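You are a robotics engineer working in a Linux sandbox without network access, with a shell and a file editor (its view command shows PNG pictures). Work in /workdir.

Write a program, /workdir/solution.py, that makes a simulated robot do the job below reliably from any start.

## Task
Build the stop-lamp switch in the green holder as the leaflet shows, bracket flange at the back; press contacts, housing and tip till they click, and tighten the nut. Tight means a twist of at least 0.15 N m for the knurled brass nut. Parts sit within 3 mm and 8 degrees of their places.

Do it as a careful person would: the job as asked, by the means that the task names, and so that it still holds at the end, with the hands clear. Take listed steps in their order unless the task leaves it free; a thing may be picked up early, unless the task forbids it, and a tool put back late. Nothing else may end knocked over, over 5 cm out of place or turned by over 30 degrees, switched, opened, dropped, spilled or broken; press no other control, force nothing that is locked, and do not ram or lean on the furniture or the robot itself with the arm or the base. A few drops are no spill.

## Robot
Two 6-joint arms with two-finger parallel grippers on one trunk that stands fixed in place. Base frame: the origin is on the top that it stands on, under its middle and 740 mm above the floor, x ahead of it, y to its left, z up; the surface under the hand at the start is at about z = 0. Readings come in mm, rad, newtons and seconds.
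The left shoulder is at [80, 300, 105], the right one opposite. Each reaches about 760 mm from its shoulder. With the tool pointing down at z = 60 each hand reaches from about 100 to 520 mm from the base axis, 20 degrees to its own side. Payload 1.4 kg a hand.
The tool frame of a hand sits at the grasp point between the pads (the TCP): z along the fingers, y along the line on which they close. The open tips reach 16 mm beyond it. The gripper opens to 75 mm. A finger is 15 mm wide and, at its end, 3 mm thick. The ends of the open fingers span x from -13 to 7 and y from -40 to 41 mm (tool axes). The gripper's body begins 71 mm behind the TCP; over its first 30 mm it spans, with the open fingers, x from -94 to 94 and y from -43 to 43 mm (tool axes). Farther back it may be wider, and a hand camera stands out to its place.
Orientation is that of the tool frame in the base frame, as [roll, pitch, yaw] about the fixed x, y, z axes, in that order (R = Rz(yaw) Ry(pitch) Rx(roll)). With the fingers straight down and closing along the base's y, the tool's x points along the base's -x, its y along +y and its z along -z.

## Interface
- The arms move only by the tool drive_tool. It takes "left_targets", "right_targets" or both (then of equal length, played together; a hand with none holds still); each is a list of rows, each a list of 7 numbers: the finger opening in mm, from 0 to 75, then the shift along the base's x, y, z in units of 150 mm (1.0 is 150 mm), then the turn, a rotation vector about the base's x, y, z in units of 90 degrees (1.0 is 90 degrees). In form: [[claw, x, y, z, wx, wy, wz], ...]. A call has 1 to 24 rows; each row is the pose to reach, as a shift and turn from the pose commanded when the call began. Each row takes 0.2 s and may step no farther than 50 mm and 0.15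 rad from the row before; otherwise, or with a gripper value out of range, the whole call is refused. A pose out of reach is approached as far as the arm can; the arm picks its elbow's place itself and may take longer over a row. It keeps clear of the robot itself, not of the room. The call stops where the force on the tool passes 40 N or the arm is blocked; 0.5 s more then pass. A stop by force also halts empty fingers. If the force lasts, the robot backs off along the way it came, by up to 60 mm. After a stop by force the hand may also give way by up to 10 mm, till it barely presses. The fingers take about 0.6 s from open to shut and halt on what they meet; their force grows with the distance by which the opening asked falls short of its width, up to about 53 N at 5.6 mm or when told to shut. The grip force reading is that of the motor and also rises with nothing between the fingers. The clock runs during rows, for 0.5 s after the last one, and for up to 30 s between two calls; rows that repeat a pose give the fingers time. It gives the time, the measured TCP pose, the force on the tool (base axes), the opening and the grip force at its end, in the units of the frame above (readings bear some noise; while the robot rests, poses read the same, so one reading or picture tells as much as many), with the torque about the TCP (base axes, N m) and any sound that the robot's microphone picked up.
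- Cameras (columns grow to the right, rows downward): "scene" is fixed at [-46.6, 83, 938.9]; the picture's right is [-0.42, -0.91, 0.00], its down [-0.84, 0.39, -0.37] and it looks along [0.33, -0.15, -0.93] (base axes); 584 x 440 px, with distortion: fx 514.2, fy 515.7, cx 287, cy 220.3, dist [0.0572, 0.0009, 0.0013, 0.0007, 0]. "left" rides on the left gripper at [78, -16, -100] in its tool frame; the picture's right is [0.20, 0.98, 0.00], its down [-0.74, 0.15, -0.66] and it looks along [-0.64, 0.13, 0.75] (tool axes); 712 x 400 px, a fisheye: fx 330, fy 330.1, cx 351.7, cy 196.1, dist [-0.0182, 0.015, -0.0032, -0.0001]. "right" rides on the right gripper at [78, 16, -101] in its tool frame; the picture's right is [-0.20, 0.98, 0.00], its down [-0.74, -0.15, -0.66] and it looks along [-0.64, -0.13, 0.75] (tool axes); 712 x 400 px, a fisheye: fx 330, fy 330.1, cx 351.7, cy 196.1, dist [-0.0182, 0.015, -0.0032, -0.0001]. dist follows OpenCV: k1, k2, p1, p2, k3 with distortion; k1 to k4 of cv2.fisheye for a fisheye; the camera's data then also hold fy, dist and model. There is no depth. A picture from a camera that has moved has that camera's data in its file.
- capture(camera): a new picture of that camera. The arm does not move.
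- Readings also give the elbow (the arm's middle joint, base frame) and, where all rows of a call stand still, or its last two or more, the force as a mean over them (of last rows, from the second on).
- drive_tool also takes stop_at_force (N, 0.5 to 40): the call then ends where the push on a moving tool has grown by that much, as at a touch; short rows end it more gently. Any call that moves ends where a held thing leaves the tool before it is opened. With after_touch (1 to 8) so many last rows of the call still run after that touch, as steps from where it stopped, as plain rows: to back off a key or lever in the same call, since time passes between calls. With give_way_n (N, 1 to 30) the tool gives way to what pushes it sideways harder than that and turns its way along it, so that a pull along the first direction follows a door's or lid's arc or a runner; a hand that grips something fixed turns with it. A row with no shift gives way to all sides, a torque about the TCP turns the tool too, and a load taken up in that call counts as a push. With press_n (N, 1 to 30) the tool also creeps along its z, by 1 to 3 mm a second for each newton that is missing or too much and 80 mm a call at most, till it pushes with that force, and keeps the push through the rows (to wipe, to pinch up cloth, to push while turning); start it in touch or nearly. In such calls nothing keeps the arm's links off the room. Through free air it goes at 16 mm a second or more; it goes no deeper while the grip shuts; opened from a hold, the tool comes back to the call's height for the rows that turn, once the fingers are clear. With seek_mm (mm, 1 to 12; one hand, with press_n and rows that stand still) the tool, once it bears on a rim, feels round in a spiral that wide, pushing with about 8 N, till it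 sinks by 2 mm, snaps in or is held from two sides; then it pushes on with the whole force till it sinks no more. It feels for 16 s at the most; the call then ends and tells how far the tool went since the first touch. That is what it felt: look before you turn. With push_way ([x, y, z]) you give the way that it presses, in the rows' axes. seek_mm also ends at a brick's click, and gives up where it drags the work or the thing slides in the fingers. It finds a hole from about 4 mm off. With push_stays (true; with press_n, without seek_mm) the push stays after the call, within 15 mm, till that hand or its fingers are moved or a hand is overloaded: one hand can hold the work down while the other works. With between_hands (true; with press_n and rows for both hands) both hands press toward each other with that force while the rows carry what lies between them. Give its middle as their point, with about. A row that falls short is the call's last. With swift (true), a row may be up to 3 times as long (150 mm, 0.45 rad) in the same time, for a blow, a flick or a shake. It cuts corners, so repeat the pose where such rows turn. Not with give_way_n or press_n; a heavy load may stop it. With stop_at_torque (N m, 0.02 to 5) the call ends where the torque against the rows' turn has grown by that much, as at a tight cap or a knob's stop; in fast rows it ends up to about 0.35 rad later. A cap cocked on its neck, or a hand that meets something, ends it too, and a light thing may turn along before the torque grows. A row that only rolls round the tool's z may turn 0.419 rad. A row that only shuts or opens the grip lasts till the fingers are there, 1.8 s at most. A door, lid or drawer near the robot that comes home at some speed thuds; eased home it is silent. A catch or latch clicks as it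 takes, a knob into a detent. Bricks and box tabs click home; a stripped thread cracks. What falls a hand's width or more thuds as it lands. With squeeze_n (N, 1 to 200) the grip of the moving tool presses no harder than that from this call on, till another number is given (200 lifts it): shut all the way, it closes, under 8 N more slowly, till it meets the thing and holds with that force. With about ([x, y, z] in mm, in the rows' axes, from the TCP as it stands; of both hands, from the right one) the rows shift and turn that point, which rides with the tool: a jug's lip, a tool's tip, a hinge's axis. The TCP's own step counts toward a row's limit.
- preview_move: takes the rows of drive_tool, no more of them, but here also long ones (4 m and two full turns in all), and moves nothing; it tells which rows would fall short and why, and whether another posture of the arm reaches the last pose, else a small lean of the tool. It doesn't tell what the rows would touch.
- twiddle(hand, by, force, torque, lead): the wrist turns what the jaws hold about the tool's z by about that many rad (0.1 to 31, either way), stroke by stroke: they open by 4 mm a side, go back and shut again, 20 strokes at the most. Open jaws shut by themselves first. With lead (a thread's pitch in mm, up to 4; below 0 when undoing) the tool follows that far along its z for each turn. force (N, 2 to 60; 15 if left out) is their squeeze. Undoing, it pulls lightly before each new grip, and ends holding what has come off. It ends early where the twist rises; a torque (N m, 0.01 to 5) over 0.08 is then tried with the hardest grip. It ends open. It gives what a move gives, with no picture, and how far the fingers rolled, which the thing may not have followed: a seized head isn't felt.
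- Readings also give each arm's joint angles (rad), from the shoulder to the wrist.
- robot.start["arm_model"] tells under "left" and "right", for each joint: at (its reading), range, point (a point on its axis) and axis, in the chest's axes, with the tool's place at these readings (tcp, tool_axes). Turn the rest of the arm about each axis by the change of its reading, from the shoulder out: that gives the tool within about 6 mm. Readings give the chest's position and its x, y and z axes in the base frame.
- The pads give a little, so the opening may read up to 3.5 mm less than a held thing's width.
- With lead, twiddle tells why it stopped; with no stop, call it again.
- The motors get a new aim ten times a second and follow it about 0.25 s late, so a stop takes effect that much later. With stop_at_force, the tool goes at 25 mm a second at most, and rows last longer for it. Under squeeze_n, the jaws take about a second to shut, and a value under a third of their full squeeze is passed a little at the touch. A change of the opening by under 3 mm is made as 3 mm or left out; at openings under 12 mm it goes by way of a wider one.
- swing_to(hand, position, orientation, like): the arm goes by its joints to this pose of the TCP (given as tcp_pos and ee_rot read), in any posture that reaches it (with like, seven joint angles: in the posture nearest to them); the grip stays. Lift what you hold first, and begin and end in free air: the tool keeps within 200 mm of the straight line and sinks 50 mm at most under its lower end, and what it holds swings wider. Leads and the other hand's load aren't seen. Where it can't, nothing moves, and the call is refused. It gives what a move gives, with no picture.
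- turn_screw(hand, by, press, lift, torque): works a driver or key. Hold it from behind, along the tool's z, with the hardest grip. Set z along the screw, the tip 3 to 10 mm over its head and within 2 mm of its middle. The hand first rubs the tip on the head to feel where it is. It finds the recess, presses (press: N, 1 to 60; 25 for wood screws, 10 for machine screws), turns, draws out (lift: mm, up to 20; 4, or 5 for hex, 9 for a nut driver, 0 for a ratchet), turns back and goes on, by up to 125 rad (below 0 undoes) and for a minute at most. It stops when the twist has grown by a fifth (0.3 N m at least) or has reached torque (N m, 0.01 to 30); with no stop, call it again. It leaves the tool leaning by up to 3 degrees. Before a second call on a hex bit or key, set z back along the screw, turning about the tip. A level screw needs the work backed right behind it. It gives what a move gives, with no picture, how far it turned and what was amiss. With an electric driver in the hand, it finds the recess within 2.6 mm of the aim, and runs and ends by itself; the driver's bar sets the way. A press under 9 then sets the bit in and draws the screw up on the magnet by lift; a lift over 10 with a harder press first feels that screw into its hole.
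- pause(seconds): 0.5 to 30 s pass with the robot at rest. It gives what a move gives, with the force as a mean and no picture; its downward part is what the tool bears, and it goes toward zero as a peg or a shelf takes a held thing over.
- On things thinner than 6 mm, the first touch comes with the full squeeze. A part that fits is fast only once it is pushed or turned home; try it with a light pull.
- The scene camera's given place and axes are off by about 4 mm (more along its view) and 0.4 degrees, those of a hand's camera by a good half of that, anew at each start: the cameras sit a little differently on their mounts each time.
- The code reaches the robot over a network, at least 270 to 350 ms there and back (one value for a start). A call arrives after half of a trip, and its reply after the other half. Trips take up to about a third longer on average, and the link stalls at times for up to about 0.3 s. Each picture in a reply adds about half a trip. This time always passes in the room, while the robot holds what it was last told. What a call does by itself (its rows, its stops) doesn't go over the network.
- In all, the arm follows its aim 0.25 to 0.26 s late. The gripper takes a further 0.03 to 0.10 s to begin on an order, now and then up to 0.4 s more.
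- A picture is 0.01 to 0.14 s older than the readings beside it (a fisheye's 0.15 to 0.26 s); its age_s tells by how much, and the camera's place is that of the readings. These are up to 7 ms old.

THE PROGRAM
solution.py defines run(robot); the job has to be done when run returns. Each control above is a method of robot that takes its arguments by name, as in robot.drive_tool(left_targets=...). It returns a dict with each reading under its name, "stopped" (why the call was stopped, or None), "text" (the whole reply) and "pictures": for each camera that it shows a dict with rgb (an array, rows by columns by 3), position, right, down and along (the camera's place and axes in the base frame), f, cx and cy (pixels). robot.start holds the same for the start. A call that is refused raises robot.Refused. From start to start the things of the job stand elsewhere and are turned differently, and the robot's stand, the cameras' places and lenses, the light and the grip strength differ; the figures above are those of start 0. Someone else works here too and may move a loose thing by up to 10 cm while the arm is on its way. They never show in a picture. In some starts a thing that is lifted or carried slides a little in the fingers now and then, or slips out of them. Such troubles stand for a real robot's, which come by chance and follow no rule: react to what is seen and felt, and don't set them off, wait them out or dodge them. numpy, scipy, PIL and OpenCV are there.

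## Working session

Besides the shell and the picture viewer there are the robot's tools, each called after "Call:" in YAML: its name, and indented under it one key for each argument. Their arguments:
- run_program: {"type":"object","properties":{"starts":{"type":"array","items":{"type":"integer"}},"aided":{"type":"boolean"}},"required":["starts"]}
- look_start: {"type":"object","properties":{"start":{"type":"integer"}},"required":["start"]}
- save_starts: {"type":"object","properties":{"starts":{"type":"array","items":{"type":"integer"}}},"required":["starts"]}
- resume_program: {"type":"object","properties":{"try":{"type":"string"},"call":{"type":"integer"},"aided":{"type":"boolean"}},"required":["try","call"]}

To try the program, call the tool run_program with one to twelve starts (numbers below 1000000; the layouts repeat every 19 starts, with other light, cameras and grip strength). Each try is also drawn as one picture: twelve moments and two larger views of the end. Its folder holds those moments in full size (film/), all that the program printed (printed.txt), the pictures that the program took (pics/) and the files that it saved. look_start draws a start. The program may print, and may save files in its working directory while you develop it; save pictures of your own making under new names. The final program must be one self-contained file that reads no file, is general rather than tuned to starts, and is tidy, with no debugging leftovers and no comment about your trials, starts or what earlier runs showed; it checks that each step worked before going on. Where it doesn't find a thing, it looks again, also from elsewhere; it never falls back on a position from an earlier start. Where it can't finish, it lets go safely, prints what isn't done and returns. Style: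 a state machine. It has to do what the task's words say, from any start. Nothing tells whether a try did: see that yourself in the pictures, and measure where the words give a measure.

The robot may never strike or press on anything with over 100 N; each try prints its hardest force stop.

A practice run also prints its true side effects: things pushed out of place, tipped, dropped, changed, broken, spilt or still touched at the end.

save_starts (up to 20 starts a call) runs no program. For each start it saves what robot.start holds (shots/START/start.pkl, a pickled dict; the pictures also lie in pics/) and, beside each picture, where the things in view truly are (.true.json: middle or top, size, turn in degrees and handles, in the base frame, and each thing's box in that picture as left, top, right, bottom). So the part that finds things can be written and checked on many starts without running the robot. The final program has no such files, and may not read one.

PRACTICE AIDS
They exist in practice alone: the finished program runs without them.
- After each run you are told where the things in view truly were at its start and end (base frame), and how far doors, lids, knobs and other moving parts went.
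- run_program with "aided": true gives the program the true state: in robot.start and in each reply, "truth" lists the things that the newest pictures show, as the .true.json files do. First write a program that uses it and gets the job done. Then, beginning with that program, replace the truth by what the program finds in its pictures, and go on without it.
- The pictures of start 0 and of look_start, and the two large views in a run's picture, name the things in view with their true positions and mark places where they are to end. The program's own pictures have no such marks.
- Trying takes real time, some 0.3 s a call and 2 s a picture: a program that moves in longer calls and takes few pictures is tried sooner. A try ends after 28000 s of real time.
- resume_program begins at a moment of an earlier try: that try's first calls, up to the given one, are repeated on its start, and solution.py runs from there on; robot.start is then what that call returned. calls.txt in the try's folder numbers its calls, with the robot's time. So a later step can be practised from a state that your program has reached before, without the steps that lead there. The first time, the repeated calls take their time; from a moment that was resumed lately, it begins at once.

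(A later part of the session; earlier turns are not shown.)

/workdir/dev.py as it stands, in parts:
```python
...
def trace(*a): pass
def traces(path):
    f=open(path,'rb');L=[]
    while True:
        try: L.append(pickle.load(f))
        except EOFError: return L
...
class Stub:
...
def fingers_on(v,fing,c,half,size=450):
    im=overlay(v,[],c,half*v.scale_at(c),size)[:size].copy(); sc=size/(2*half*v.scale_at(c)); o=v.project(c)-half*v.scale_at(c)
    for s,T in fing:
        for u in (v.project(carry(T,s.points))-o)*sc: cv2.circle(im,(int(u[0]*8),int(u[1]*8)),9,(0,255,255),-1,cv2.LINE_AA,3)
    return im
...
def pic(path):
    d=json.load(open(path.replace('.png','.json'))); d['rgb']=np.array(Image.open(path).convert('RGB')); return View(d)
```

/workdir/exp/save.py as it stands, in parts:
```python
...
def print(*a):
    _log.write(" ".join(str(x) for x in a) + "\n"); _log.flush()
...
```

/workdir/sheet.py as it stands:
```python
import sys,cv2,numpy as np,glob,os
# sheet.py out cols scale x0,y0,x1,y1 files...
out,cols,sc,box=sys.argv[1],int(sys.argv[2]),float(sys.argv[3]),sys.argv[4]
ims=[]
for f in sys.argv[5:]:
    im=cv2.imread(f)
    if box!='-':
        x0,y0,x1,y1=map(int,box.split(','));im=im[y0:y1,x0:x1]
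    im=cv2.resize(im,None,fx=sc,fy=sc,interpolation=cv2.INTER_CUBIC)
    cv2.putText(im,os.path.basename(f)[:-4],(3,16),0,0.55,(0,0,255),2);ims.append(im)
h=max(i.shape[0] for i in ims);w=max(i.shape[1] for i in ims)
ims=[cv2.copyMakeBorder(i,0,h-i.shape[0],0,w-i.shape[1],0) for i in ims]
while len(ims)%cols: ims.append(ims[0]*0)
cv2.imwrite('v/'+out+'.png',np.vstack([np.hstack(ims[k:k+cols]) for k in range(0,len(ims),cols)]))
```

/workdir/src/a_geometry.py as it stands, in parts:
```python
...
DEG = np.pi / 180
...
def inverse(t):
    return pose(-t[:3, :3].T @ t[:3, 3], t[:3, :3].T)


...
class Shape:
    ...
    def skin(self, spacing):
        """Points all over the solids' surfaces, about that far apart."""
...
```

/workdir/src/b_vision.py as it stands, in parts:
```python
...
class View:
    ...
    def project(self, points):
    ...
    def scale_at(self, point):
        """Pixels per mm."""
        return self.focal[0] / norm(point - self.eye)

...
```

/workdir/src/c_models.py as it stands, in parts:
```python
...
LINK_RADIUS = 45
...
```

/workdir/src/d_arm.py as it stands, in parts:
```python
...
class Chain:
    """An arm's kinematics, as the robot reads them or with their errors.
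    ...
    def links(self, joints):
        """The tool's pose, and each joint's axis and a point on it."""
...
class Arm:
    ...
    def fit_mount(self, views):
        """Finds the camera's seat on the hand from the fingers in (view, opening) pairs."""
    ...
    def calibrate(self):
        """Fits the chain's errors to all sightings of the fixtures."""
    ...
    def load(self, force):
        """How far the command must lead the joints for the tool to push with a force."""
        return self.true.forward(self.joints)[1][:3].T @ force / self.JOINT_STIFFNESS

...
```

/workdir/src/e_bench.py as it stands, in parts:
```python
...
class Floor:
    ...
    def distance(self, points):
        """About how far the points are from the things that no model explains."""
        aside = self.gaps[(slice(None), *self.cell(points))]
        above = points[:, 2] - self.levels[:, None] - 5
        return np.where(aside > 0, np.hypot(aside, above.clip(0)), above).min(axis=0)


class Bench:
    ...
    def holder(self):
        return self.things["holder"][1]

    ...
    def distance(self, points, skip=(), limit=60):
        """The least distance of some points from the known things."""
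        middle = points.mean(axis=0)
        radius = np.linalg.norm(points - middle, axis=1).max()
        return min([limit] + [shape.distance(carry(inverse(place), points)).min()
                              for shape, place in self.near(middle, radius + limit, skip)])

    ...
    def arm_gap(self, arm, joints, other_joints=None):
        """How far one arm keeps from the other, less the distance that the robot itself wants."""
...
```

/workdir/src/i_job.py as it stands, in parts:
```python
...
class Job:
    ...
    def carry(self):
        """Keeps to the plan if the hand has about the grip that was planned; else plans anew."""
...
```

```bash
cd /workdir && cat > t4.py <<'E'
from dev import *
import glob
for s in range(20,26):
    j0=load(f"runs/021_start{s}/ck/0000_base_set_up.pkl",Stub())['job']
    job=load(sorted(glob.glob(f"runs/021_start{s}/ck/*.pkl"))[-1],Stub())['job']
    L=traces(f"runs/021_start{s}/trace.pkl")
    for side,k,i in (("right","002",0),("left","004",1)):
        a0=getattr(j0.bench,side); arm=getattr(job.bench,side)
        vs=[(pic(f"runs/021_start{s}/pics/000_{side}.png"),75.1),(pic(f"runs/021_start{s}/pics/{k}_{side}.png"),L[i]['reply'][side+'_opening'])]
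        a0.fit_mount(vs); arm.mount=a0.mount
        Chain.SPREAD[9:12]=6
        for _ in range(2): arm.calibrate()
        print(s,side,len(arm.sightings),a0.mount[:3,3].round(1),'seat',arm.true.errors[9:12].round(1),(arm.true.errors[12:15]/DEG).round(2))
E
python3 t4.py
```

```text
20 right 52 [ 73.9  14.9 -96.2] seat [-0.   0.2 -1.2] [-0.05 -0.34  0.01]Traceback (most recent call last):
  File "/workdir/t4.py", line 9, in <module>
    vs=[(pic(f"runs/021_start{s}/pics/000_{side}.png"),75.1),(pic(f"runs/021_start{s}/pics/{k}_{side}.png"),L[i]['reply'][side+'_opening'])]
                                                              ~~~^^^^^^^^^^^^^^^^^^^^^^^^^^^^^^^^^^^^^^^^^^
  File "/workdir/dev.py", line 67, in pic
    d=json.load(open(path.replace('.png','.json'))); d['rgb']=np.array(Image.open(path).convert('RGB')); return View(d)
                ~~~~^^^^^^^^^^^^^^^^^^^^^^^^^^^^^^
FileNotFoundError: [Errno 2] No such file or directory: 'runs/021_start20/pics/004_left.json'
```

```bash
cd /workdir && ls runs/021_start20/pics | head -12 | tr '\n' ' '; sed -i 's/("left","004",1)/("left","003",1)/' t4.py; python3 - <<'E'
import re
s=open('/workdir/t4.py').read()
s=s.replace('pic(f"runs/021_start{s}/pics/{k}_{side}.png")','pic(sorted(glob.glob(f"runs/021_start{s}/pics/*_{side}.png"))[1])')
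open('/workdir/t4.py','w').write(s)
E
python3 t4.py
```

```text
000_left.json 000_left.png 000_right.json 000_right.png 000_scene.json 000_scene.png 002_right.json 002_right.png 005_left.json 005_left.png 006_scene.json 006_scene.png 20 right 52 [ 73.9  14.9 -96.2] seat [-0.   0.2 -1.2] [-0.05 -0.34  0.01]
20 left 27 [ 77.9 -14.3 -99.9] seat [-0.  -0.1 -1.2] [ 0.03 -0.36  0.08]
21 right 36 [  76.6   15.8 -100.7] seat [ 0.5  0.2 -1.2] [ 0.02 -0.34 -0.03]
21 left 17 [  80.8  -15.8 -102.2] seat [-0.2 -0.1 -1.8] [ 0.14 -0.38  0.01]
22 right 41 [ 81.3  18.9 -99.6] seat [ 0.1  0.2 -2.9] [ 0.09 -0.18 -0.02]
22 left 34 [ 75.3 -16.6 -98.3] seat [-0.3  0.4 -1.4] [-0.11 -0.37  0.06]
23 right 28 [  79.8   15.8 -103.2] seat [-0.3  0.5 -1.4] [-0.04 -0.5   0.  ]
23 left 17 [  78.9  -15.9 -102.4] seat [-0.4 -0.5 -3. ] [-0.15 -0.27  0.  ]
24 right 46 [  79.8   16.2 -101.8] seat [ 0.1  0.5 -1.2] [ 0.11 -0.68  0.02]
24 left 32 [  76.5  -16.4 -102.5] seat [-0.7 -0.  -1.9] [-0.02 -0.33 -0.02]
25 right 42 [  79.2   17.5 -102.6] seat [-0.1  0.  -1.8] [ 0.1  -0.35 -0.01]
25 left 28 [  81.5  -17.8 -106.1] seat [-0.1 -0.5 -2.3] [ 0.05 -0.29 -0.01]
```

```bash
cd /workdir
cd runs/021_start21/snap; python3 ../../../sheet.py a 4 1 - $PWD/0113*.jpg $PWD/0115*.jpg $PWD/0118*.jpg $PWD/0127*.jpg 2>&1 | tail -1; ls v 2>/dev/null; cd /workdir;  python3 sheet.py a 4 1.2 - runs/021_start21/snap/01{13,15,18,27}*.jpg
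```

```text
(no output)
```

View /workdir/v/a.png

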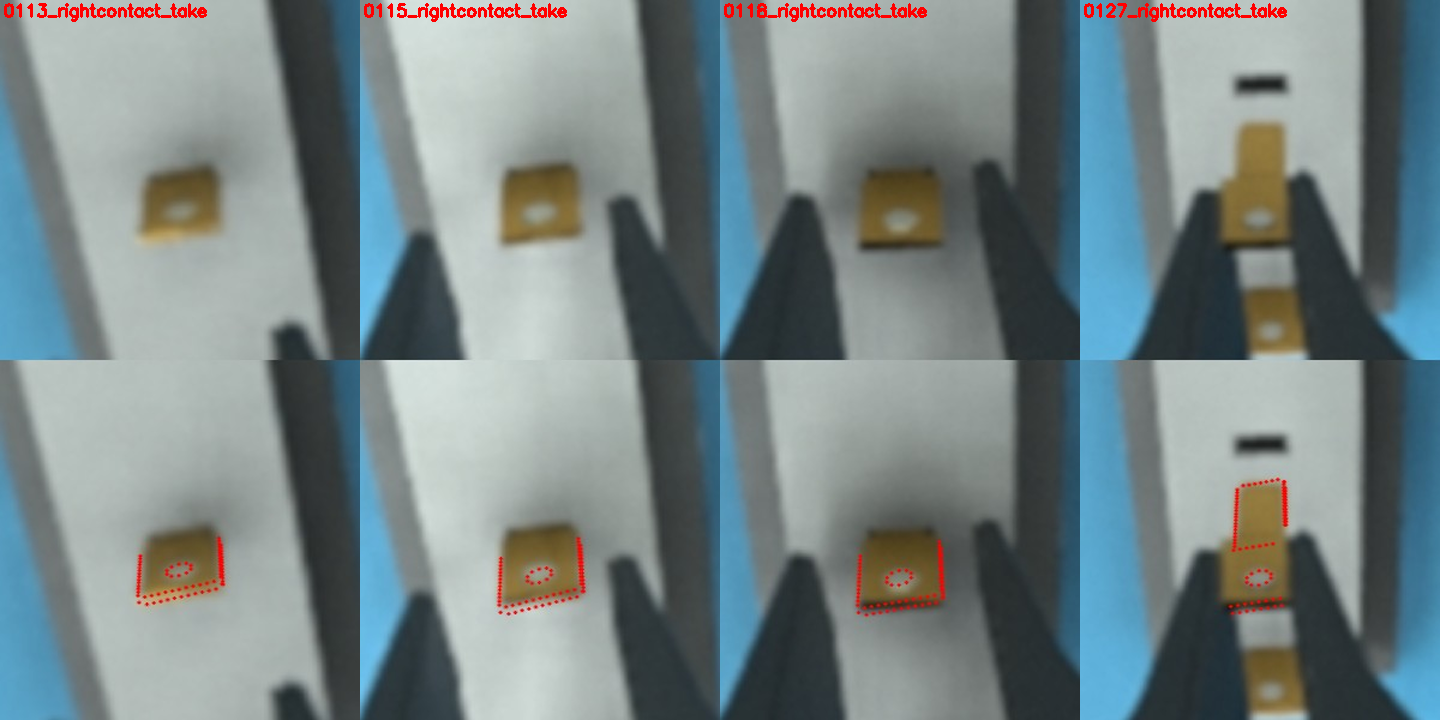

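```bash
cd /workdir && sed -n '/^class Shape/,$p' src/a_geometry.py; sed -n '/    def seen_edges/,/^def edge_terms/p;/^class Search/,/^def span_in/p' src/b_vision.py
```

```text
class Shape:
    """Convex solids, for hiding and touching, and the edges that a camera sees on them."""

    FACETS = 16

    def __init__(self, spacing=1.2):
        self.spacing = spacing
        self.points = np.zeros((0, 3))
        self.tangents = np.zeros((0, 3))
        self.solids = []
        self.corners = []
        self.tints = []
        self.cones = []
        self.skins = {}
        self.low, self.high = np.full(3, np.inf), np.full(3, -np.inf)

    def line(self, a, b):
        a, b = np.asarray(a, float), np.asarray(b, float)
        count = max(1, int(norm(b - a) / self.spacing - 0.37))
        shares = (np.arange(count) + 1) / (count + 1)
        self.points = np.vstack([self.points, a + shares[:, None] * (b - a)])
        self.tangents = np.vstack([self.tangents, np.tile(unit(b - a), (count, 1))])
        return self

    def path(self, corners):
        for a, b in zip(corners, corners[1:]):
            self.line(a, b)
        return self

    def rim(self, dx, dy, z, at=(0, 0)):
        corners = [(at[0] + i * dx / 2, at[1] + j * dy / 2, z)
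                   for i, j in ((1, 1), (-1, 1), (-1, -1), (1, -1), (1, 1))]
        return self.path(corners)

    def ring(self, diameter, z, at=(0, 0)):
        count = max(12, int(np.pi * diameter / self.spacing + 0.37))
        angles = np.arange(count) * 2 * np.pi / count
        out = np.c_[np.cos(angles), np.sin(angles), np.zeros(count)]
        self.points = np.vstack([self.points, out * diameter / 2 + [at[0], at[1], z]])
        self.tangents = np.vstack([self.tangents, np.cross(Z, out)])
        return self

    def solid(self, corners, tint=None):
        corners = np.asarray(corners, float)
        self.solids.append(np.unique(ConvexHull(corners).equations.round(6), axis=0))
        self.corners.append(corners)
        self.tints.append(tint)
        self.low, self.high = np.minimum(self.low, corners.min(axis=0)), np.maximum(self.high, corners.max(axis=0))
        return self

    def box(self, dx, dy, z0, z1, tint=None, at=(0, 0), rims=(0, 1)):
        feet = [(at[0] + i * dx / 2, at[1] + j * dy / 2) for i in (-1, 1) for j in (-1, 1)]
        for index in rims:
            self.rim(dx, dy, (z0, z1)[index], at)
        if z1 - z0 > 2.5:
            for x, y in feet:
                self.line((x, y, z0), (x, y, z1))
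        return self.solid([(x, y, z) for x, y in feet for z in (z0, z1)], tint)

    def cone(self, d0, d1, z0, z1, tint=None, at=(0, 0), rims=(0, 1)):
        for index in rims:
            self.ring((d0, d1)[index], (z0, z1)[index], at)
        if z1 - z0 > 2.5:
            self.cones.append((np.array(at, float), d0 / 2, d1 / 2, z0, z1))
        angles = np.arange(self.FACETS) * 2 * np.pi / self.FACETS
        return self.solid([(at[0] + d / 2 * np.cos(a), at[1] + d / 2 * np.sin(a), z)
                           for d, z in ((d0, z0), (d1, z1)) for a in angles], tint)

    def edges(self, eye):
        """Edge points and tangents, with the outlines that round solids show to this eye."""
        points, tangents = [self.points], [self.tangents]
        for at, r0, r1, z0, z1 in self.cones:
            way = eye[:2] - at
            reach = (r0 + (r1 - r0) * (eye[2] - z0) / (z1 - z0)) / (norm(way) + 1e-9)
            count = max(2, int((z1 - z0) / self.spacing - 0.37))
            shares = (np.arange(count)[:, None] + 1) / (count + 1)
            for side in (-1, 1):
                angle = heading(way) + side * np.arccos(np.clip(reach, -1, 1))
                out = np.array([np.cos(angle), np.sin(angle)])
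                a, b = np.r_[at + r0 * out, z0], np.r_[at + r1 * out, z1]
                points.append(a + shares * (b - a))
                tangents.append(np.tile(unit(b - a), (count, 1)))
        return np.vstack(points), np.vstack(tangents)

    def first_hits(self, starts, end, grow):
        """For each segment to a common end, the share of the way at which it enters (inf: never)."""
        result = np.full(len(starts), np.inf)
        columns = np.vstack([np.transpose(starts), np.ones(len(starts))])
        for planes in self.solids:
            height = planes @ columns
            climb = (planes @ np.r_[end, 1])[:, None] - height
            share = (grow - height) / np.where(np.abs(climb) < 1e-9, 1e-9, climb)
            enter = np.where(climb <= -1e-9, share, 0).max(axis=0).clip(0)
            leave = np.where(climb > -1e-9, share, 1).min(axis=0).clip(None, 1)
            result = np.minimum(result, np.where(enter < leave, enter, np.inf))
        return result

    def hides(self, points, eye, grow=-0.08):
        return np.isfinite(self.first_hits(points, eye, grow))

    def skin(self, spacing):
        """Points all over the solids' surfaces, about that far apart."""
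        if spacing not in self.skins:
            points = []
            for corners in self.corners:
                for a, b, c in corners[ConvexHull(corners).simplices]:
                    count = int(2 * max(norm(b - a), norm(c - a), norm(c - b)) / spacing) + 1
                    i, j = np.tril_indices(count + 1)
                    points.append(a + (np.outer(i - j, b - a) + np.outer(j, c - a)) / count)
            points = np.vstack(self.corners + points)
            _, first = np.unique(np.floor(points / spacing), axis=0, return_index=True)
            self.skins[spacing] = np.unique(np.vstack(self.corners + [points[first]]), axis=0)
        return self.skins[spacing]

    def coloured(self, tint):
        """For each solid of a colour, the points of the skin that lie on it."""
        skin = self.skin(norm(self.high - self.low) / 16)
        columns = np.vstack([skin.T, np.ones(len(skin))])
        return [skin[(planes @ columns).max(axis=0) < 0.01]
                for planes, own in zip(self.solids, self.tints) if own == tint]

    def distance(self, points):
        """A lower bound of each point's distance from the shape, negative inside it."""
        columns = np.vstack([np.transpose(points), np.ones(len(points))])
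        return np.min([(planes @ columns).max(axis=0) for planes in self.solids], axis=0)
    def seen_edges(self, shape, place, others=()):
        """Edge points and tangents of a shape, in its own frame, that this picture shows."""
        eye = carry(inverse(place), self.eye)
        points, tangents = shape.edges(eye)
        keep = ~shape.hides(points, eye) & self.shows(self.project(carry(place, points)))
        points, tangents = points[keep], tangents[keep]
        keep = ~self.hidden(carry(place, points), others)
        return points[keep], tangents[keep]

    def outline(self, place, points, tangents):
        """Pixels of edge points, the edges' normals there and how little they are shortened."""
        world = carry(place, points)
        pixels = self.project(world)
        along = (self.project(world + 0.1 * tangents @ place[:3, :3].T) - pixels) * 10
        full = self.focal[0] / np.linalg.norm(world - self.eye, axis=1)
        length = np.linalg.norm(along, axis=1) / full
        along = unit(along)
        return pixels, np.c_[-along[:, 1], along[:, 0]], length.clip(0, 1)

    def find_edges(self, pixels, normals, reach):
        """For each pixel, the offset along its normal to the likeliest edge, and its contrast."""
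        steps = np.arange(-np.ceil(reach) - 1.5, np.ceil(reach) + 1.6, 0.5)
        line = pixels[:, None] + steps[:, None] * normals[:, None]
        side = np.c_[normals[:, 1], -normals[:, 0]][:, None]
        profile = sum(sample(smoothed(self), line + offset * side) for offset in (-1, 0, 1)) / 3
        slope = np.linalg.norm(profile[:, 2:] - profile[:, :-2], axis=2)
        before, here, after = slope[:, :-2], slope[:, 1:-1], slope[:, 2:]
        places = steps[2:-2]
        merit = np.sqrt(here) * ((here >= before) & (here > after))
        merit = merit * np.exp(-0.5 * np.square(places / (0.75 * reach)))
        rows, best = np.arange(len(pixels)), merit.argmax(axis=1)
        a, b, c = before[rows, best], here[rows, best], after[rows, best]
        offsets = places[best] + (0.25 * (c - a) / np.maximum(2 * b - a - c, 1e-6)).clip(-.3, .3)
        return offsets, b * (merit[rows, best] > 0)


def sample(image, pixels):
    pixels = np.asarray(pixels, np.float32)
    return cv2.remap(image, pixels[..., 0], pixels[..., 1], cv2.INTER_CUBIC,
                     borderMode=cv2.BORDER_REPLICATE)


def lonely(pixels, normals):
    """Weights that fall for edge points with another, parallel edge right beside them."""
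    weights = np.ones(len(pixels))
    a, b = cKDTree(pixels).query_pairs(3.2, output_type="ndarray").T
    across = np.abs(((pixels[a] - pixels[b]) * normals[a]).sum(axis=1))
    close = (np.abs((normals[a] * normals[b]).sum(axis=1)) > 0.9) & (across > 0.5) & (across < 2.4)
    weights[a[close]] = weights[b[close]] = 0.2
    return weights


def edge_terms(view, place, points, tangents, reach):
class Search:
    """Slides a shape's edges and colours over the part of a picture around one pixel."""

    BINS = 12

    def __init__(self, view, pixel, radius, span):
        self.view, self.radius = view, int(radius)
        self.half = self.radius + int(span)
        self.corner = np.round(pixel).astype(int) - self.half
        patch = self.cut(smoothed(view), cv2.BORDER_REPLICATE)
        gx = cv2.Sobel(patch, cv2.CV_32F, 1, 0) / 8
        gy = cv2.Sobel(patch, cv2.CV_32F, 0, 1) / 8
        xx, xy, yy = (gx * gx).sum(axis=2), (gx * gy).sum(axis=2), (gy * gy).sum(axis=2)
        self.maps = []
        for angle in np.arange(self.BINS) * np.pi / self.BINS:
            c, s = np.cos(angle), np.sin(angle)
            across = np.sqrt(np.abs(c * c * xx + 2 * c * s * xy + s * s * yy))
            along = np.sqrt(np.abs(s * s * xx - 2 * c * s * xy + c * c * yy))
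            strength = np.maximum(across - 1.5 * along - 1, 0).astype(np.float32)
            self.maps.append(cv2.GaussianBlur(strength / (strength + 6), (0, 0), 0.9))

    def cut(self, image, border=cv2.BORDER_CONSTANT):
        move = np.float32([[1, 0, -self.corner[0]], [0, 1, -self.corner[1]]])
        return cv2.warpAffine(image, move, (2 * self.half + 1,) * 2, flags=cv2.INTER_NEAREST,
                              borderMode=border)

    def total(self, maps, pixels, weights):
        """The weighted mean of the maps under the pixels, for every shift of them."""
        size = 2 * self.radius + 1
        result = np.zeros((size, size), np.float32)
        cells = np.round(pixels - self.corner).astype(int) - self.radius
        for image, (u, v), weight in zip(maps, cells, weights):
            if 0 <= min(u, v) and max(u, v) + size <= len(image):
                result += np.float32(weight) * image[v:v + size, u:u + size]
        return result / max(np.sum(weights), 1e-6)

    def edge_scores(self, shape, place, most=160):
        eye = carry(inverse(place), self.view.eye)
        points, tangents = shape.edges(eye)
        seen = np.flatnonzero(~shape.hides(points, eye))
        seen = seen[::1 + len(seen) // most]
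        pixels, normals, length = self.view.outline(place, points[seen], tangents[seen])
        bins = np.round(np.arctan2(normals[:, 1], normals[:, 0]) / np.pi * self.BINS).astype(int)
        return self.total([self.maps[b % self.BINS] for b in bins], pixels, length)

    def fill_scores(self, shape, place, tint, colour, open_view):
        """How well a colour fills a shape's outline and ends there, where the view is open."""
        size = 2 * (self.half - self.radius) + 1
        inside = self.view.mask([(shape, place)], self.corner + self.radius, size, tint)
        whole = self.view.mask([(shape, place)], self.corner + self.radius, size)
        width = 2 * int(2 + 0.12 * np.sqrt(whole.sum())) + 1
        around = cv2.dilate(whole, np.ones((width, width), np.uint8)) - whole
        hit, area, spill = (cv2.matchTemplate(image, np.float32(kernel), cv2.TM_CCORR) for image, kernel
                            in ((colour, inside), (open_view, inside), (colour, around)))
        return hit / (0.8 * area + 0.2 * inside.sum() + 1.5 * spill + 1)

    def peak(self, scores):
        row, column = np.unravel_index(scores.argmax(), scores.shape)
        return float(scores[row, column]), np.array([column, row]) - self.radius


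class Probe:
    """Scores many small changes of a thing's pose against one picture at once."""

    def __init__(self, view, kind, place, others, reach):
        self.view, self.origin = view, place[:3, 3]
        search = Search(view, view.project(self.origin), reach * view.scale_at(self.origin),
                        span_in(view, kind.shape, place))
        points, tangents = view.seen_edges(kind.shape, place, others)
        points, tangents = points[::1 + len(points) // 110], tangents[::1 + len(points) // 110]
        _, normals, length = view.outline(place, points, tangents)
        layers = np.round(np.arctan2(normals[:, 1], normals[:, 0]) / np.pi * Search.BINS).astype(int) % Search.BINS
        inner = np.vstack([0.8 * skin + 0.2 * skin.mean(axis=0) for skin in kind.shape.coloured(kind.tint)])
        inner = inner[view.shows(view.project(carry(place, inner))) & ~view.hidden(carry(place, inner), others, 2)]
        inner = inner[::1 + len(inner) // 50]
        self.levers = np.vstack([points, inner]) @ place[:3, :3].T
        self.layers = np.r_[layers, np.full(len(inner), Search.BINS)]
        self.weights = np.r_[length / (length.sum() + 8), np.full(len(inner), 0.4 / (len(inner) + 8))]
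        self.corner, self.count = search.corner, len(points)
        self.sharp = np.array(search.maps + [search.cut(view.tint(kind.tint))])
        self.soft = np.array([cv2.GaussianBlur(image, (0, 0), 1.5) for image in self.sharp])

    def scores(self, steps, soft=False):
        moved = self.levers @ Rotation.from_rotvec(-steps[:, 3:]).as_matrix() + steps[:, None, :3] + self.origin
        cells = (self.view.project(moved) - self.corner).round().astype(int).clip(0, self.sharp.shape[1] - 1)
        return (self.soft if soft else self.sharp)[self.layers, cells[..., 1], cells[..., 0]] @ self.weights


def hunt(views, kind, prior, firmness, others=()):
    """The fit of a thing that may be well off its prior pose: many poses are drawn, the best refined."""
    spread, random = np.linalg.cholesky(np.linalg.inv(firmness)), np.random.default_rng(1)
    probes = [Probe(view, kind, prior, others, 3 * np.abs(spread[:3]).max() + 3) for view in views]
    draws = np.vstack([np.zeros(6), 1.2 * random.normal(size=(2400, 6))])
    for width in (0.5, 0.25, 0.12, 0):
        scores = sum(probe.scores(draws @ spread.T, width > 0.2) for probe in probes)
        best = draws[np.argsort(0.004 * np.square(draws).sum(axis=1) - scores)[:24]]
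        draws = np.vstack([best, np.repeat(best, 40, axis=0) + width * random.normal(size=(960, 6))])
    fits = [fit_thing(views, kind.shape, start, firmness, others, NARROW, prior)
            for start in (prior, nudged(prior, spread @ best[0]))]
    fit = max(fits, key=lambda f: f.agreement - 0.004 * gap(f.pose, prior) @ firmness @ gap(f.pose, prior))
    fit.colour = colour_share(views, kind, fit.pose, others)
    return fit


def colour_share(views, kind, place, others):
    """How much of what the pictures show of a thing at a pose has the thing's colour."""
    inner = carry(place, np.vstack([0.8 * skin + 0.2 * skin.mean(axis=0) for skin in kind.shape.coloured(kind.tint)]))
    values = []
    for view in views:
        pixels = view.project(inner)
        pixels = pixels[view.shows(pixels) & ~view.hidden(inner, others)].round().astype(int)
        values += list(view.tints[kind.tint][pixels[:, 1], pixels[:, 0]] / 255)
    return float(np.mean(values)) if values else 0.0


def span_in(view, shape, place):
```

```bash
cd /workdir && W=250 ./lg 021 22 | sed -n '3,24p;108,130p'; cat > t4.py <<'E'
from dev import *
import glob
for s,c in ((22,213),(24,204),(25,518)):
    job=load(sorted(glob.glob(f"runs/021_start{s}/ck/*_recover.pkl"),key=lambda f:abs(int(f.split('/')[-1][:4])-c))[0],Stub())['job']
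    b=job.bench;a=b.right
    L=traces(f"runs/021_start{s}/trace.pkl")
    t=[t for t in L if t['call']==c][0]; r=t['reply']
    print(s,r['stopped'],r['right_tcp_pos'],r['right_ee_rot'],r['right_contact_force'],r['right_wrist_torque'],r['right_joint angles'],r['right_elbow'],r['left_tcp_pos'])
    print('  from',t['before'],'to',t['batch'][-1],len(t['batch']),'holder',b.holder[:3,3])
    balls=a.balls(a.joints); print('  balls',balls[6:].round(0).tolist())
    for n in ('mast','right foot','left foot'):
        sh,pl=b.things[n]; print('  ',n,(sh.distance(carry(inverse(pl),balls))-LINK_RADIUS).round(0), sh.distance(carry(inverse(pl)@a.tool,a.palm.skin(10))).min().round(0))
    print('   floor',b.floor.distance(balls).round(0),'arm gap',b.arm_gap(a,a.joints))
E
python3 t4.py
```

```text
[7] register left 1 0.84 590 (-5.8 4.1 0.1 | 3.8 -2.5 -5.0)
[9] register left 1 0.84 654 (3.1 0.0 -1.2 | -0.3 0.0 0.2)
[13] register left 1 0.86 662 (-2.6 0.9 -0.1 | 0.1 -0.1 0.2)
[17] register left 2 0.89 616 (2.3 1.1 -1.2 | 0.5 -0.1 0.3)
[19] register left 2 0.86 619 (0.8 2.2 -0.8 | 0.2 -0.5 0.0)
[36] register right 1 0.79 618 (-13.2 0.7 0.4 | -2.4 -1.9 2.4)
[38] register right 1 0.95 634 (0.7 -2.3 -1.2 | 0.3 0.0 -0.1)
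[68] == survey base t=116 cpu=7
[68] fixture rack [(0.79, 4672, '<-55.2 133.9 -0.1 t0 y0>'), (0.74, 4540, '<-55.2 134.2 -0.1 t0 y0>'), (0.22, 3762, '<-56.9 -134.4 -0.0 t0 y1>'), (0.49, 3268, '<-54.6 -134.0 -0.0 t0 y0>')]
[68] fixture stand [(0.81, 4071, '<-54.7 -134.5 0.0 t0 y0>'), (0.81, 4071, '<-54.7 -134.5 0.0 t0 y0>')]
[68] register left 2 0.83 395 (0.7 -3.6 1.6 | -0.2 0.3 0.3)
[68] register left 1 0.79 446 (0.6 -2.5 -0.6 | -0.3 0.5 0.2)
[68] locate housing 2 [(0.7, '<71.4 183.2 0.2 t0 y5>'), (0.21, '<191.8 -20.8 0.0 t1 y28>')]
[68] locate tip 2 [(0.86, '<15.4 180.2 0.0 t0 y-0>'), (0.07, '<213.0 152.4 -0.0 t0 y-0>')]
[68] locate base 14 [(0.87, '<-131.3 -105.3 -0.3 t0 y73>'), (0.67, '<-52.9 136.6 -0.0 t0 y90>'), (0.45, '<128.0 105.2 0.0 t1 y10>')]
[68] locate right contact 4 [(0.75, '<-55.0 138.8 5.9 t0 y1>'), (0.75, '<-55.0 138.8 5.9 t0 y1>'), (0.59, '<-54.2 177.0 5.9 t0 y-1>')]
[68] locate left contact 13 [(0.59, '<-54.2 177.0 5.9 t0 y-1>'), (0.42, '<18.0 -263.9 3.2 t84 y7>'), (0.4, '<229.4 -175.6 3.2 t84 y77>')]
[68] locate slider 13 [(0.86, '<-105.4 220.4 0.3 t1 y58>'), (0.44, '<-6.5 -254.5 0.0 t0 y19>'), (0.37, '<-45.6 183.5 0.0 t1 y-1>')]
[68] locate bracket 6 [(0.75, '<2.1 99.2 8.4 t34 y-81>'), (0.38, '<234.2 -213.4 7.8 t34 y10>'), (0.35, '<-42.5 178.1 7.8 t34 y179>')]
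[68] locate nut 11 [(0.77, '<-3.3 -256.8 -0.2 t1 y-0>'), (0.22, '<-50.7 179.4 -0.0 t0 y-0>'), (0.21, '<-72.1 184.0 5.0 t0 y-0>')]
[68] locate plunger 38 [(0.77, '<90.4 -65.1 0.0 t0 y-0>'), (0.33, '<-13.8 -24.5 -0.0 t1 y-0>'), (0.33, '<-4.5 12.5 23.0 t0 y-0>')]
[68] locate spring 97 [(0.65, '<-63.2 31.0 -0.2 t1 y-0>'), (0.39, '<-23.6 36.5 -0.2 t0 y-0>'), (0.38, '<-27.0 -16.3 -0.2 t0 y-0>')]
[206] == find leftcontact t=372 cpu=54
[208] register left 1 0.87 242 (-0.4 -2.6 -0.6 | -0.2 -0.3 -0.1)
[208] locate left contact 0 []
[210] register left 1 0.81 881 (1.5 -0.5 2.5 | 0.1 0.3 0.3)
[210] locate left contact 3 [(0.15, '<-50.0 94.3 5.9 t0 y100>'), (0.12, '<-49.9 137.9 5.9 t0 y90>'), (0.12, '<-49.9 137.6 5.9 t0 y90>')]
[212] register left 2 0.85 450 (-0.2 -3.6 0.6 | 0.1 0.1 0.0)
[212] locate left contact 4 [(0.73, '<-55.6 174.1 5.9 t0 y171>'), (0.36, '<-41.0 126.8 5.9 t1 y90>'), (0.34, '<-41.0 118.4 5.9 t1 y90>')]
[213] STOPPED drive_tool stopped in row 3 (right hand): the arm was blocked; the commanded pose is now the measured one
[213] EXTRA drive_tool {'the left forearm leant on something, up to 30 N': '', 'stops so far': 1, 'stopped in row 3 (right hand)': 'the arm was blocked; the commanded pose is now the measured one'}
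[213] TROUBLE find stopped in row 3 (right hand): the arm was blocked; the commanded pose is now the measured one
[213] == recover leftcontact t=372 cpu=56
[214] EXTRA drive_tool {'stops so far': 1}
[215] EXTRA drive_tool {'stops so far': 1}
[215] == audit leftcontact t=394 cpu=56
[216] EXTRA drive_tool {'stops so far': 1}
[216] anchor right [-10.7  15.9 -15.8 -49.8   7.5  10.6] ipper_force: 0.1
right_joint angles: [0.759, 0.307, 0.0, 1.573, 1.304, 1.515, -0.742]
right_elbow: [133.0, -231.0, 357.1]
right joints allow a turn about the tool's z of: [2.967, -1.222]
chest position: [0.1, 0.0, 105.0]
chest axes: [[1.0, 0.0, 0.0], [0.0, 1.0, 0.0], [0.0, 0.0, 1.0]]
stops so far: 1
[218] EXTRA drive_tool {'stops so far': 1}
22 stopped in row 3 (right hand): the arm was blocked; the commanded pose is now the measured one [302.1, -97.1, 78.5] [3.084, 0.025, -1.606] [-0.8, -0.3, -1.5] [0.04, -0.02, 0.0] [0.764, 0.318, 0.0, 1.637, 1.21, 1.513, -0.773] [134.1, -228.9, 356.0] [292.8, 143.3, 113.6]
  from [ 0.62  0.18  1.66  1.26  1.52 -0.73] to [ 0.8   0.01  1.84  1.26  1.52 -0.72] 3 holder [303.77 -79.29  -0.  ]
  balls [[137.0, -228.0, 355.0], [137.0, -228.0, 355.0], [167.0, -199.0, 348.0], [197.0, -171.0, 341.0], [227.0, -142.0, 335.0], [258.0, -114.0, 328.0], [288.0, -85.0, 321.0], [318.0, -57.0, 315.0], [348.0, -29.0, 242.0], [318.0, -54.0, 205.0]]
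   mast [198. 191. 183. 176. 173. 176. 173. 173. 166. 167. 176. 185. 207. 226. 250. 226.] 194.0
   right foot [-50.  -8.  33.  75. 117. 158. 200. 200. 193. 186. 180. 174. 215. 256. 205. 175.] 151.0
   left foot [439. 430. 420. 410. 400. 390. 381. 381. 352. 324. 295. 271. 264. 258. 205. 207.] 195.0
   floor [154. 166. 174. 186. 194. 207. 222. 222. 248. 274. 301. 332. 304. 270. 202. 207.] arm gap 23.30891959190643
24 stopped in row 21 (right hand): the arm was blocked (forearm on something outside); the commanded pose is now the measured one [213.9, -341.3, 134.7] [3.105, 0.023, 1.597] [-2.1, 0.6, -1.4] [0.04, 0.01, -0.07] [-0.501, -0.407, 0.0, 2.105, 1.4, 1.573, 1.042] [-14.0, -259.9, 347.9] [212.3, 139.2, 113.0]
  from [1.14 0.2  1.4  1.44 1.58 0.35] to [-0.6  -0.44  2.15  1.4   1.57  1.11] 21 holder [313.33 -82.22  -0.  ]
  balls [[-14.0, -259.0, 348.0], [-14.0, -259.0, 348.0], [23.0, -280.0, 352.0], [59.0, -300.0, 357.0], [96.0, -320.0, 362.0], [133.0, -340.0, 366.0], [169.0, -360.0, 371.0], [206.0, -380.0, 376.0], [243.0, -400.0, 304.0], [210.0, -382.0, 267.0]]
   mast [222. 211. 199. 188. 177. 171. 165. 165. 187. 213. 240. 263. 296. 333. 371. 338.] 265.0
   right foot [-50. -10.  31.  71. 112. 152. 193. 193. 197. 202. 207. 211. 216. 221. 149. 112.] 82.0
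   left foot [463. 454. 446. 438. 429. 421. 412. 412. 433. 453. 473. 493. 513. 533. 553. 535.] 438.0
   floor [134. 142. 150. 158. 166. 174. 189. 189. 172. 155. 142. 135. 140. 127.  78.  94.] arm gap 319.8430499522782
25 stopped in row 4 (right hand): the arm was blocked (forearm on something outside); the commanded pose is now the measured one [-34.0, -155.5, 165.8] [2.985, 0.025, -2.951] [1.1, 1.8, -1.3] [0.0, 0.02, 0.05] [1.944, -0.543, 0.0, 2.059, 1.475, 1.621, 1.749] [102.0, -408.0, 331.1] [241.6, 377.8, 121.1]
  from [ 2.13 -0.55  2.03  1.49  1.63  1.87] to [-0.04 -0.45  2.27  1.32  1.55  0.27] 22 holder [279.87 -84.85   0.  ]
  balls [[103.0, -408.0, 331.0], [103.0, -408.0, 331.0], [88.0, -371.0, 343.0], [73.0, -333.0, 355.0], [58.0, -296.0, 368.0], [44.0, -259.0, 380.0], [29.0, -221.0, 392.0], [14.0, -184.0, 404.0], [-4.0, -137.0, 337.0], [10.0, -168.0, 296.0]]
   mast [189. 212. 234. 256. 279. 301. 324. 324. 284. 249. 210. 190. 150. 111.  63.  94.] 81.0
   right foot [-50. -12.  25.  63. 101. 138. 176. 176. 188. 200. 213. 225. 237. 249. 182. 141.] 102.0
   left foot [434. 456. 477. 498. 519. 540. 561. 561. 524. 486. 449. 412. 374. 347. 290. 321.] 299.0
   floor [126. 140. 121. 103.  80.  62.  55.  55.  91. 129. 165. 201. 242. 280. 309. 274.] arm gap 335.1660693522675
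```

```bash
cd /workdir && grep -h "leant\|STOPPED" runs/021_start2*/log.txt | cut -c1-260; cat > t4.py <<'E'
from dev import *
import glob
for s,c in ((22,213),(24,204),(25,518)):
    L=traces(f"runs/021_start{s}/trace.pkl")
    job=load(sorted(glob.glob(f"runs/021_start{s}/ck/*_recover.pkl"),key=lambda f:abs(int(f.split('/')[-1][:4])-c))[0],Stub())['job'];b=job.bench
    for t in L:
        if c-4<=t['call']<=c+1:
            r=t['reply']; print(s,t['call'],t['side'],len(t['batch']),'t',r['t'],'L',r['left_tcp_pos'],r['left_joint angles'],r['left_elbow'],r['left_contact_force'],'R',r['right_tcp_pos'],r['right_contact_force'])
            if t['call']==c: print(r['text'][:260].replace('\n',' | '),'...',r['text'][-200:].replace('\n',' | '))
    print(b.left.balls(b.left.joints)[7:].round(0).tolist())
E
python3 t4.py
```

```text
[77] STOPPED drive_tool stopped in row 8 (right hand): the held thing left the tool; the commanded pose is now the measured one
[107] STOPPED drive_tool stopped in row 8 (right hand): the held thing left the tool; the commanded pose is now the measured one
[213] STOPPED drive_tool stopped in row 3 (right hand): the arm was blocked; the commanded pose is now the measured one
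[213] EXTRA drive_tool {'the left forearm leant on something, up to 30 N': '', 'stops so far': 1, 'stopped in row 3 (right hand)': 'the arm was blocked; the commanded pose is now the measured one'}
[270] EXTRA drive_tool {'the right forearm leant on something, up to 10 N': '', 'stops so far': 1}
[374] EXTRA drive_tool {'the right forearm leant on something, up to 5 N': '', 'stops so far': 1}
[204] STOPPED drive_tool stopped in row 21 (right hand): the arm was blocked (forearm on something outside); the commanded pose is now the measured one
[204] EXTRA drive_tool {'the right forearm leant on something, up to 28 N': '', 'stops so far': 1, 'stopped in row 21 (right hand)': 'the arm was blocked (forearm on something outside); the commanded pose is now the measured one'}
[326] STOPPED drive_tool stopped in row 5 (right hand): the held thing left the tool; the commanded pose is now the measured one
[518] STOPPED drive_tool stopped in row 4 (right hand): the arm was blocked (forearm on something outside); the commanded pose is now the measured one
[518] EXTRA drive_tool {'the right forearm leant on something, up to 15 N': '', 'stops so far': 1, 'stopped in row 4 (right hand)': 'the arm was blocked (forearm on something outside); the commanded pose is now the measured one'}
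22 209 left 19 t 382.8 L [209.5, 85.3, 118.5] [0.812, 0.04, 0.0, 1.813, 1.267, 1.532, 0.853] [81.0, 278.0, 369.0] [-0.7, 0.8, 1.3] R [313.8, -90.4, 73.8] [1.2, 0.7, -0.6]
22 211 left 18 t 388.4 L [311.7, 146.9, 112.8] [0.627, 0.173, 0.0, 1.677, 1.253, 1.538, -0.731] [113.0, 262.1, 365.0] [3.0, -1.6, 0.7] R [313.9, -90.3, 74.1] [0.0, 1.4, 0.0]
22 213 left 3 t 390.9 L [292.8, 143.3, 113.6] [0.677, 0.089, 0.0, 1.766, 1.216, 1.538, -0.731] [93.9, 273.1, 368.0] [-2.9, 2.1, -1.3] R [302.1, -97.1, 78.5] [-0.8, -0.3, -1.5]
t: 390.9 | left_tcp_pos: [292.8, 143.3, 113.6] | left_ee_rot: [3.121, 0.073, 1.729] | left_contact_force: [-2.9, 2.1, -1.3] | left_wrist_torque: [0.01, 0.02, -0.01] | left_opening: 13.6 | left_gripper_force: 0.1 | left_joint angles: [0.677, 0.089, 0.0, 1.766, 1.216, 1.538,  ... sition: [0.1, 0.0, 105.0] | chest axes: [[1.0, 0.0, 0.0], [0.0, 1.0, 0.0], [0.0, 0.0, 1.0]] | stops so far: 1 | stopped in row 3 (right hand): the arm was blocked; the commanded pose is now the measured one
22 214 right 3 t 392.5 L [293.7, 143.2, 113.8] [0.675, 0.091, 0.0, 1.766, 1.215, 1.538, -0.731] [93.9, 273.1, 368.0] [-2.2, 2.0, -1.3] R [301.1, -97.9, 78.8] [1.5, 1.7, -0.5]
[[94.0, 273.0, 368.0], [127.0, 246.0, 366.0], [159.0, 220.0, 364.0], [192.0, 194.0, 362.0], [225.0, 167.0, 360.0], [258.0, 141.0, 359.0], [290.0, 115.0, 357.0], [325.0, 87.0, 286.0], [296.0, 109.0, 248.0]]
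24 200 right 11 t 382.9 L [212.0, 139.5, 112.5] [0.635, -0.134, 0.0, 2.002, 1.223, 1.522, 0.782] [47.8, 308.9, 367.0] [-1.4, 1.0, -0.7] R [257.0, -60.8, 175.4] [2.3, 2.6, 1.5]
24 202 right 10 t 387.1 L [212.1, 139.2, 112.9] [0.635, -0.134, 0.0, 2.0, 1.223, 1.522, 0.782] [47.8, 308.9, 367.0] [-1.7, 0.9, 0.0] R [175.8, -19.0, 175.3] [0.6, -0.1, 0.0]
24 204 right 21 t 392.9 L [212.3, 139.2, 113.0] [0.635, -0.134, 0.0, 2.0, 1.222, 1.522, 0.782] [47.8, 308.9, 367.0] [-0.9, 0.3, 0.0] R [213.9, -341.3, 134.7] [-2.1, 0.6, -1.4]
t: 392.9 | left_tcp_pos: [212.3, 139.2, 113.0] | left_ee_rot: [-3.07, 0.003, -2.997] | left_contact_force: [-0.9, 0.3, 0.0] | left_wrist_torque: [0.02, -0.01, -0.03] | left_opening: 13.8 | left_gripper_force: 0.1 | left_joint angles: [0.635, -0.134, 0.0, 2.0, 1.222, 1.522,  ... [1.0, -0.0001, 0.0], [0.0001, 1.0, 0.0], [0.0, 0.0, 1.0]] | stops so far: 1 | stopped in row 21 (right hand): the arm was blocked (forearm on something outside); the commanded pose is now the measured one
24 205 right 3 t 394.6 L [212.4, 139.3, 113.0] [0.635, -0.134, 0.0, 2.0, 1.222, 1.522, 0.782] [47.8, 308.9, 367.0] [0.1, 0.4, -0.3] R [213.7, -340.9, 135.1] [-1.2, 2.1, -2.0]
[[49.0, 308.0, 367.0], [82.0, 284.0, 365.0], [116.0, 259.0, 362.0], [150.0, 234.0, 360.0], [184.0, 209.0, 358.0], [218.0, 184.0, 356.0], [252.0, 160.0, 354.0], [287.0, 134.0, 282.0], [255.0, 155.0, 245.0]]
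25 514 left 22 t 914.2 L [261.8, 345.2, 157.8] [-0.183, -0.122, 0.0, 1.803, 1.408, 1.599, -0.072] [48.1, 298.2, 367.0] [-3.1, -0.2, -2.0] R [261.2, -111.6, 109.3] [1.5, 2.4, 0.1]
25 515 left 6 t 916.3 L [241.3, 377.6, 121.4] [-0.377, -0.119, 0.0, 1.95, 1.309, 1.592, -0.047] [50.0, 296.1, 367.0] [1.0, 1.0, 0.9] R [261.2, -111.6, 109.3] [1.9, 2.2, 0.0]
25 516 right 19 t 921.2 L [241.7, 377.7, 121.1] [-0.377, -0.119, 0.0, 1.951, 1.307, 1.592, -0.047] [50.0, 296.1, 367.0] [0.6, 1.1, 0.5] R [-62.5, -169.6, 175.0] [-0.4, 0.7, -0.8]
25 518 right 22 t 923.9 L [241.6, 377.8, 121.1] [-0.377, -0.119, 0.0, 1.951, 1.307, 1.592, -0.047] [50.0, 296.1, 367.0] [0.1, 1.0, 0.5] R [-34.0, -155.5, 165.8] [1.1, 1.8, -1.3]
t: 923.9 | left_tcp_pos: [241.6, 377.8, 121.1] | left_ee_rot: [3.121, 0.0, -2.813] | left_contact_force: [0.1, 1.0, 0.5] | left_wrist_torque: [0.03, -0.06, 0.03] | left_opening: 14.4 | left_gripper_force: 0.0 | left_joint angles: [-0.377, -0.119, 0.0, 1.951, 1.307, 1.592, - ...  axes: [[1.0, 0.0, 0.0], [0.0, 1.0, 0.0], [0.0, 0.0, 1.0]] | stops so far: 1 | stopped in row 4 (right hand): the arm was blocked (forearm on something outside); the commanded pose is now the measured one
25 519 right 3 t 925.6 L [241.6, 377.8, 121.1] [-0.377, -0.119, 0.0, 1.951, 1.307, 1.592, -0.047] [50.0, 296.1, 367.0] [0.3, -0.5, 0.0] R [-34.7, -155.1, 166.5] [0.3, -0.6, -2.2]
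[[49.0, 296.0, 367.0], [89.0, 311.0, 366.0], [128.0, 327.0, 365.0], [167.0, 342.0, 365.0], [206.0, 358.0, 364.0], [245.0, 373.0, 363.0], [284.0, 389.0, 362.0], [321.0, 403.0, 288.0], [284.0, 389.0, 253.0]]
```

```bash
cd /workdir && cat > t4.py <<'E'
from dev import *
import glob
job=load(f"runs/021_start22/ck/0000_base_set_up.pkl",Stub())['job'];b=job.bench
v=pic("runs/021_start22/pics/000_scene.png")
S=2.4
im=cv2.resize(v.rgb[...,::-1],None,fx=S,fy=S,interpolation=cv2.INTER_CUBIC)
for a in (b.right,b.left):
    print(a.told.links(a.joints)[2].round(0).tolist(), a.told.links(a.joints)[1].round(1).tolist())
    for p in a.balls(a.joints):
        u=(v.project(p)+.5)*S; cv2.circle(im,tuple(map(int,u)),int(45*v.scale_at(p)*S),(0,255,255),1,cv2.LINE_AA)
cv2.imwrite('v/a.png',im)
E
python3 t4.py; ls runs/021_start22/film
```

```text
[[60.0, -300.0, 64.0], [80.0, -300.0, 105.0], [191.0, -299.0, 345.0], [441.0, -298.0, 372.0], [482.0, -298.0, 298.0], [442.0, -298.0, 262.0]] [[0.0, 0.0, 1.0], [-0.0, 1.0, 0.0], [-0.0, 1.0, 0.0], [-0.0, 1.0, 0.0], [-1.0, -0.0, -0.0], [0.0, 0.0, -1.0]]
[[60.0, 300.0, 64.0], [80.0, 300.0, 105.0], [191.0, 299.0, 345.0], [442.0, 298.0, 371.0], [482.0, 298.0, 297.0], [442.0, 298.0, 262.0]] [[0.0, 0.0, -1.0], [0.0, 1.0, 0.0], [0.0, 1.0, 0.0], [0.0, 1.0, 0.0], [1.0, -0.0, 0.0], [-0.0, 0.0, 1.0]]
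00_0s.png
01_18s.png
02_62s.png
03_88s.png
04_113s.png
05_180s.png
06_260s.png
07_323s.png
08_406s.png
09_512s.png
10_708s.png
11_794s.png
```

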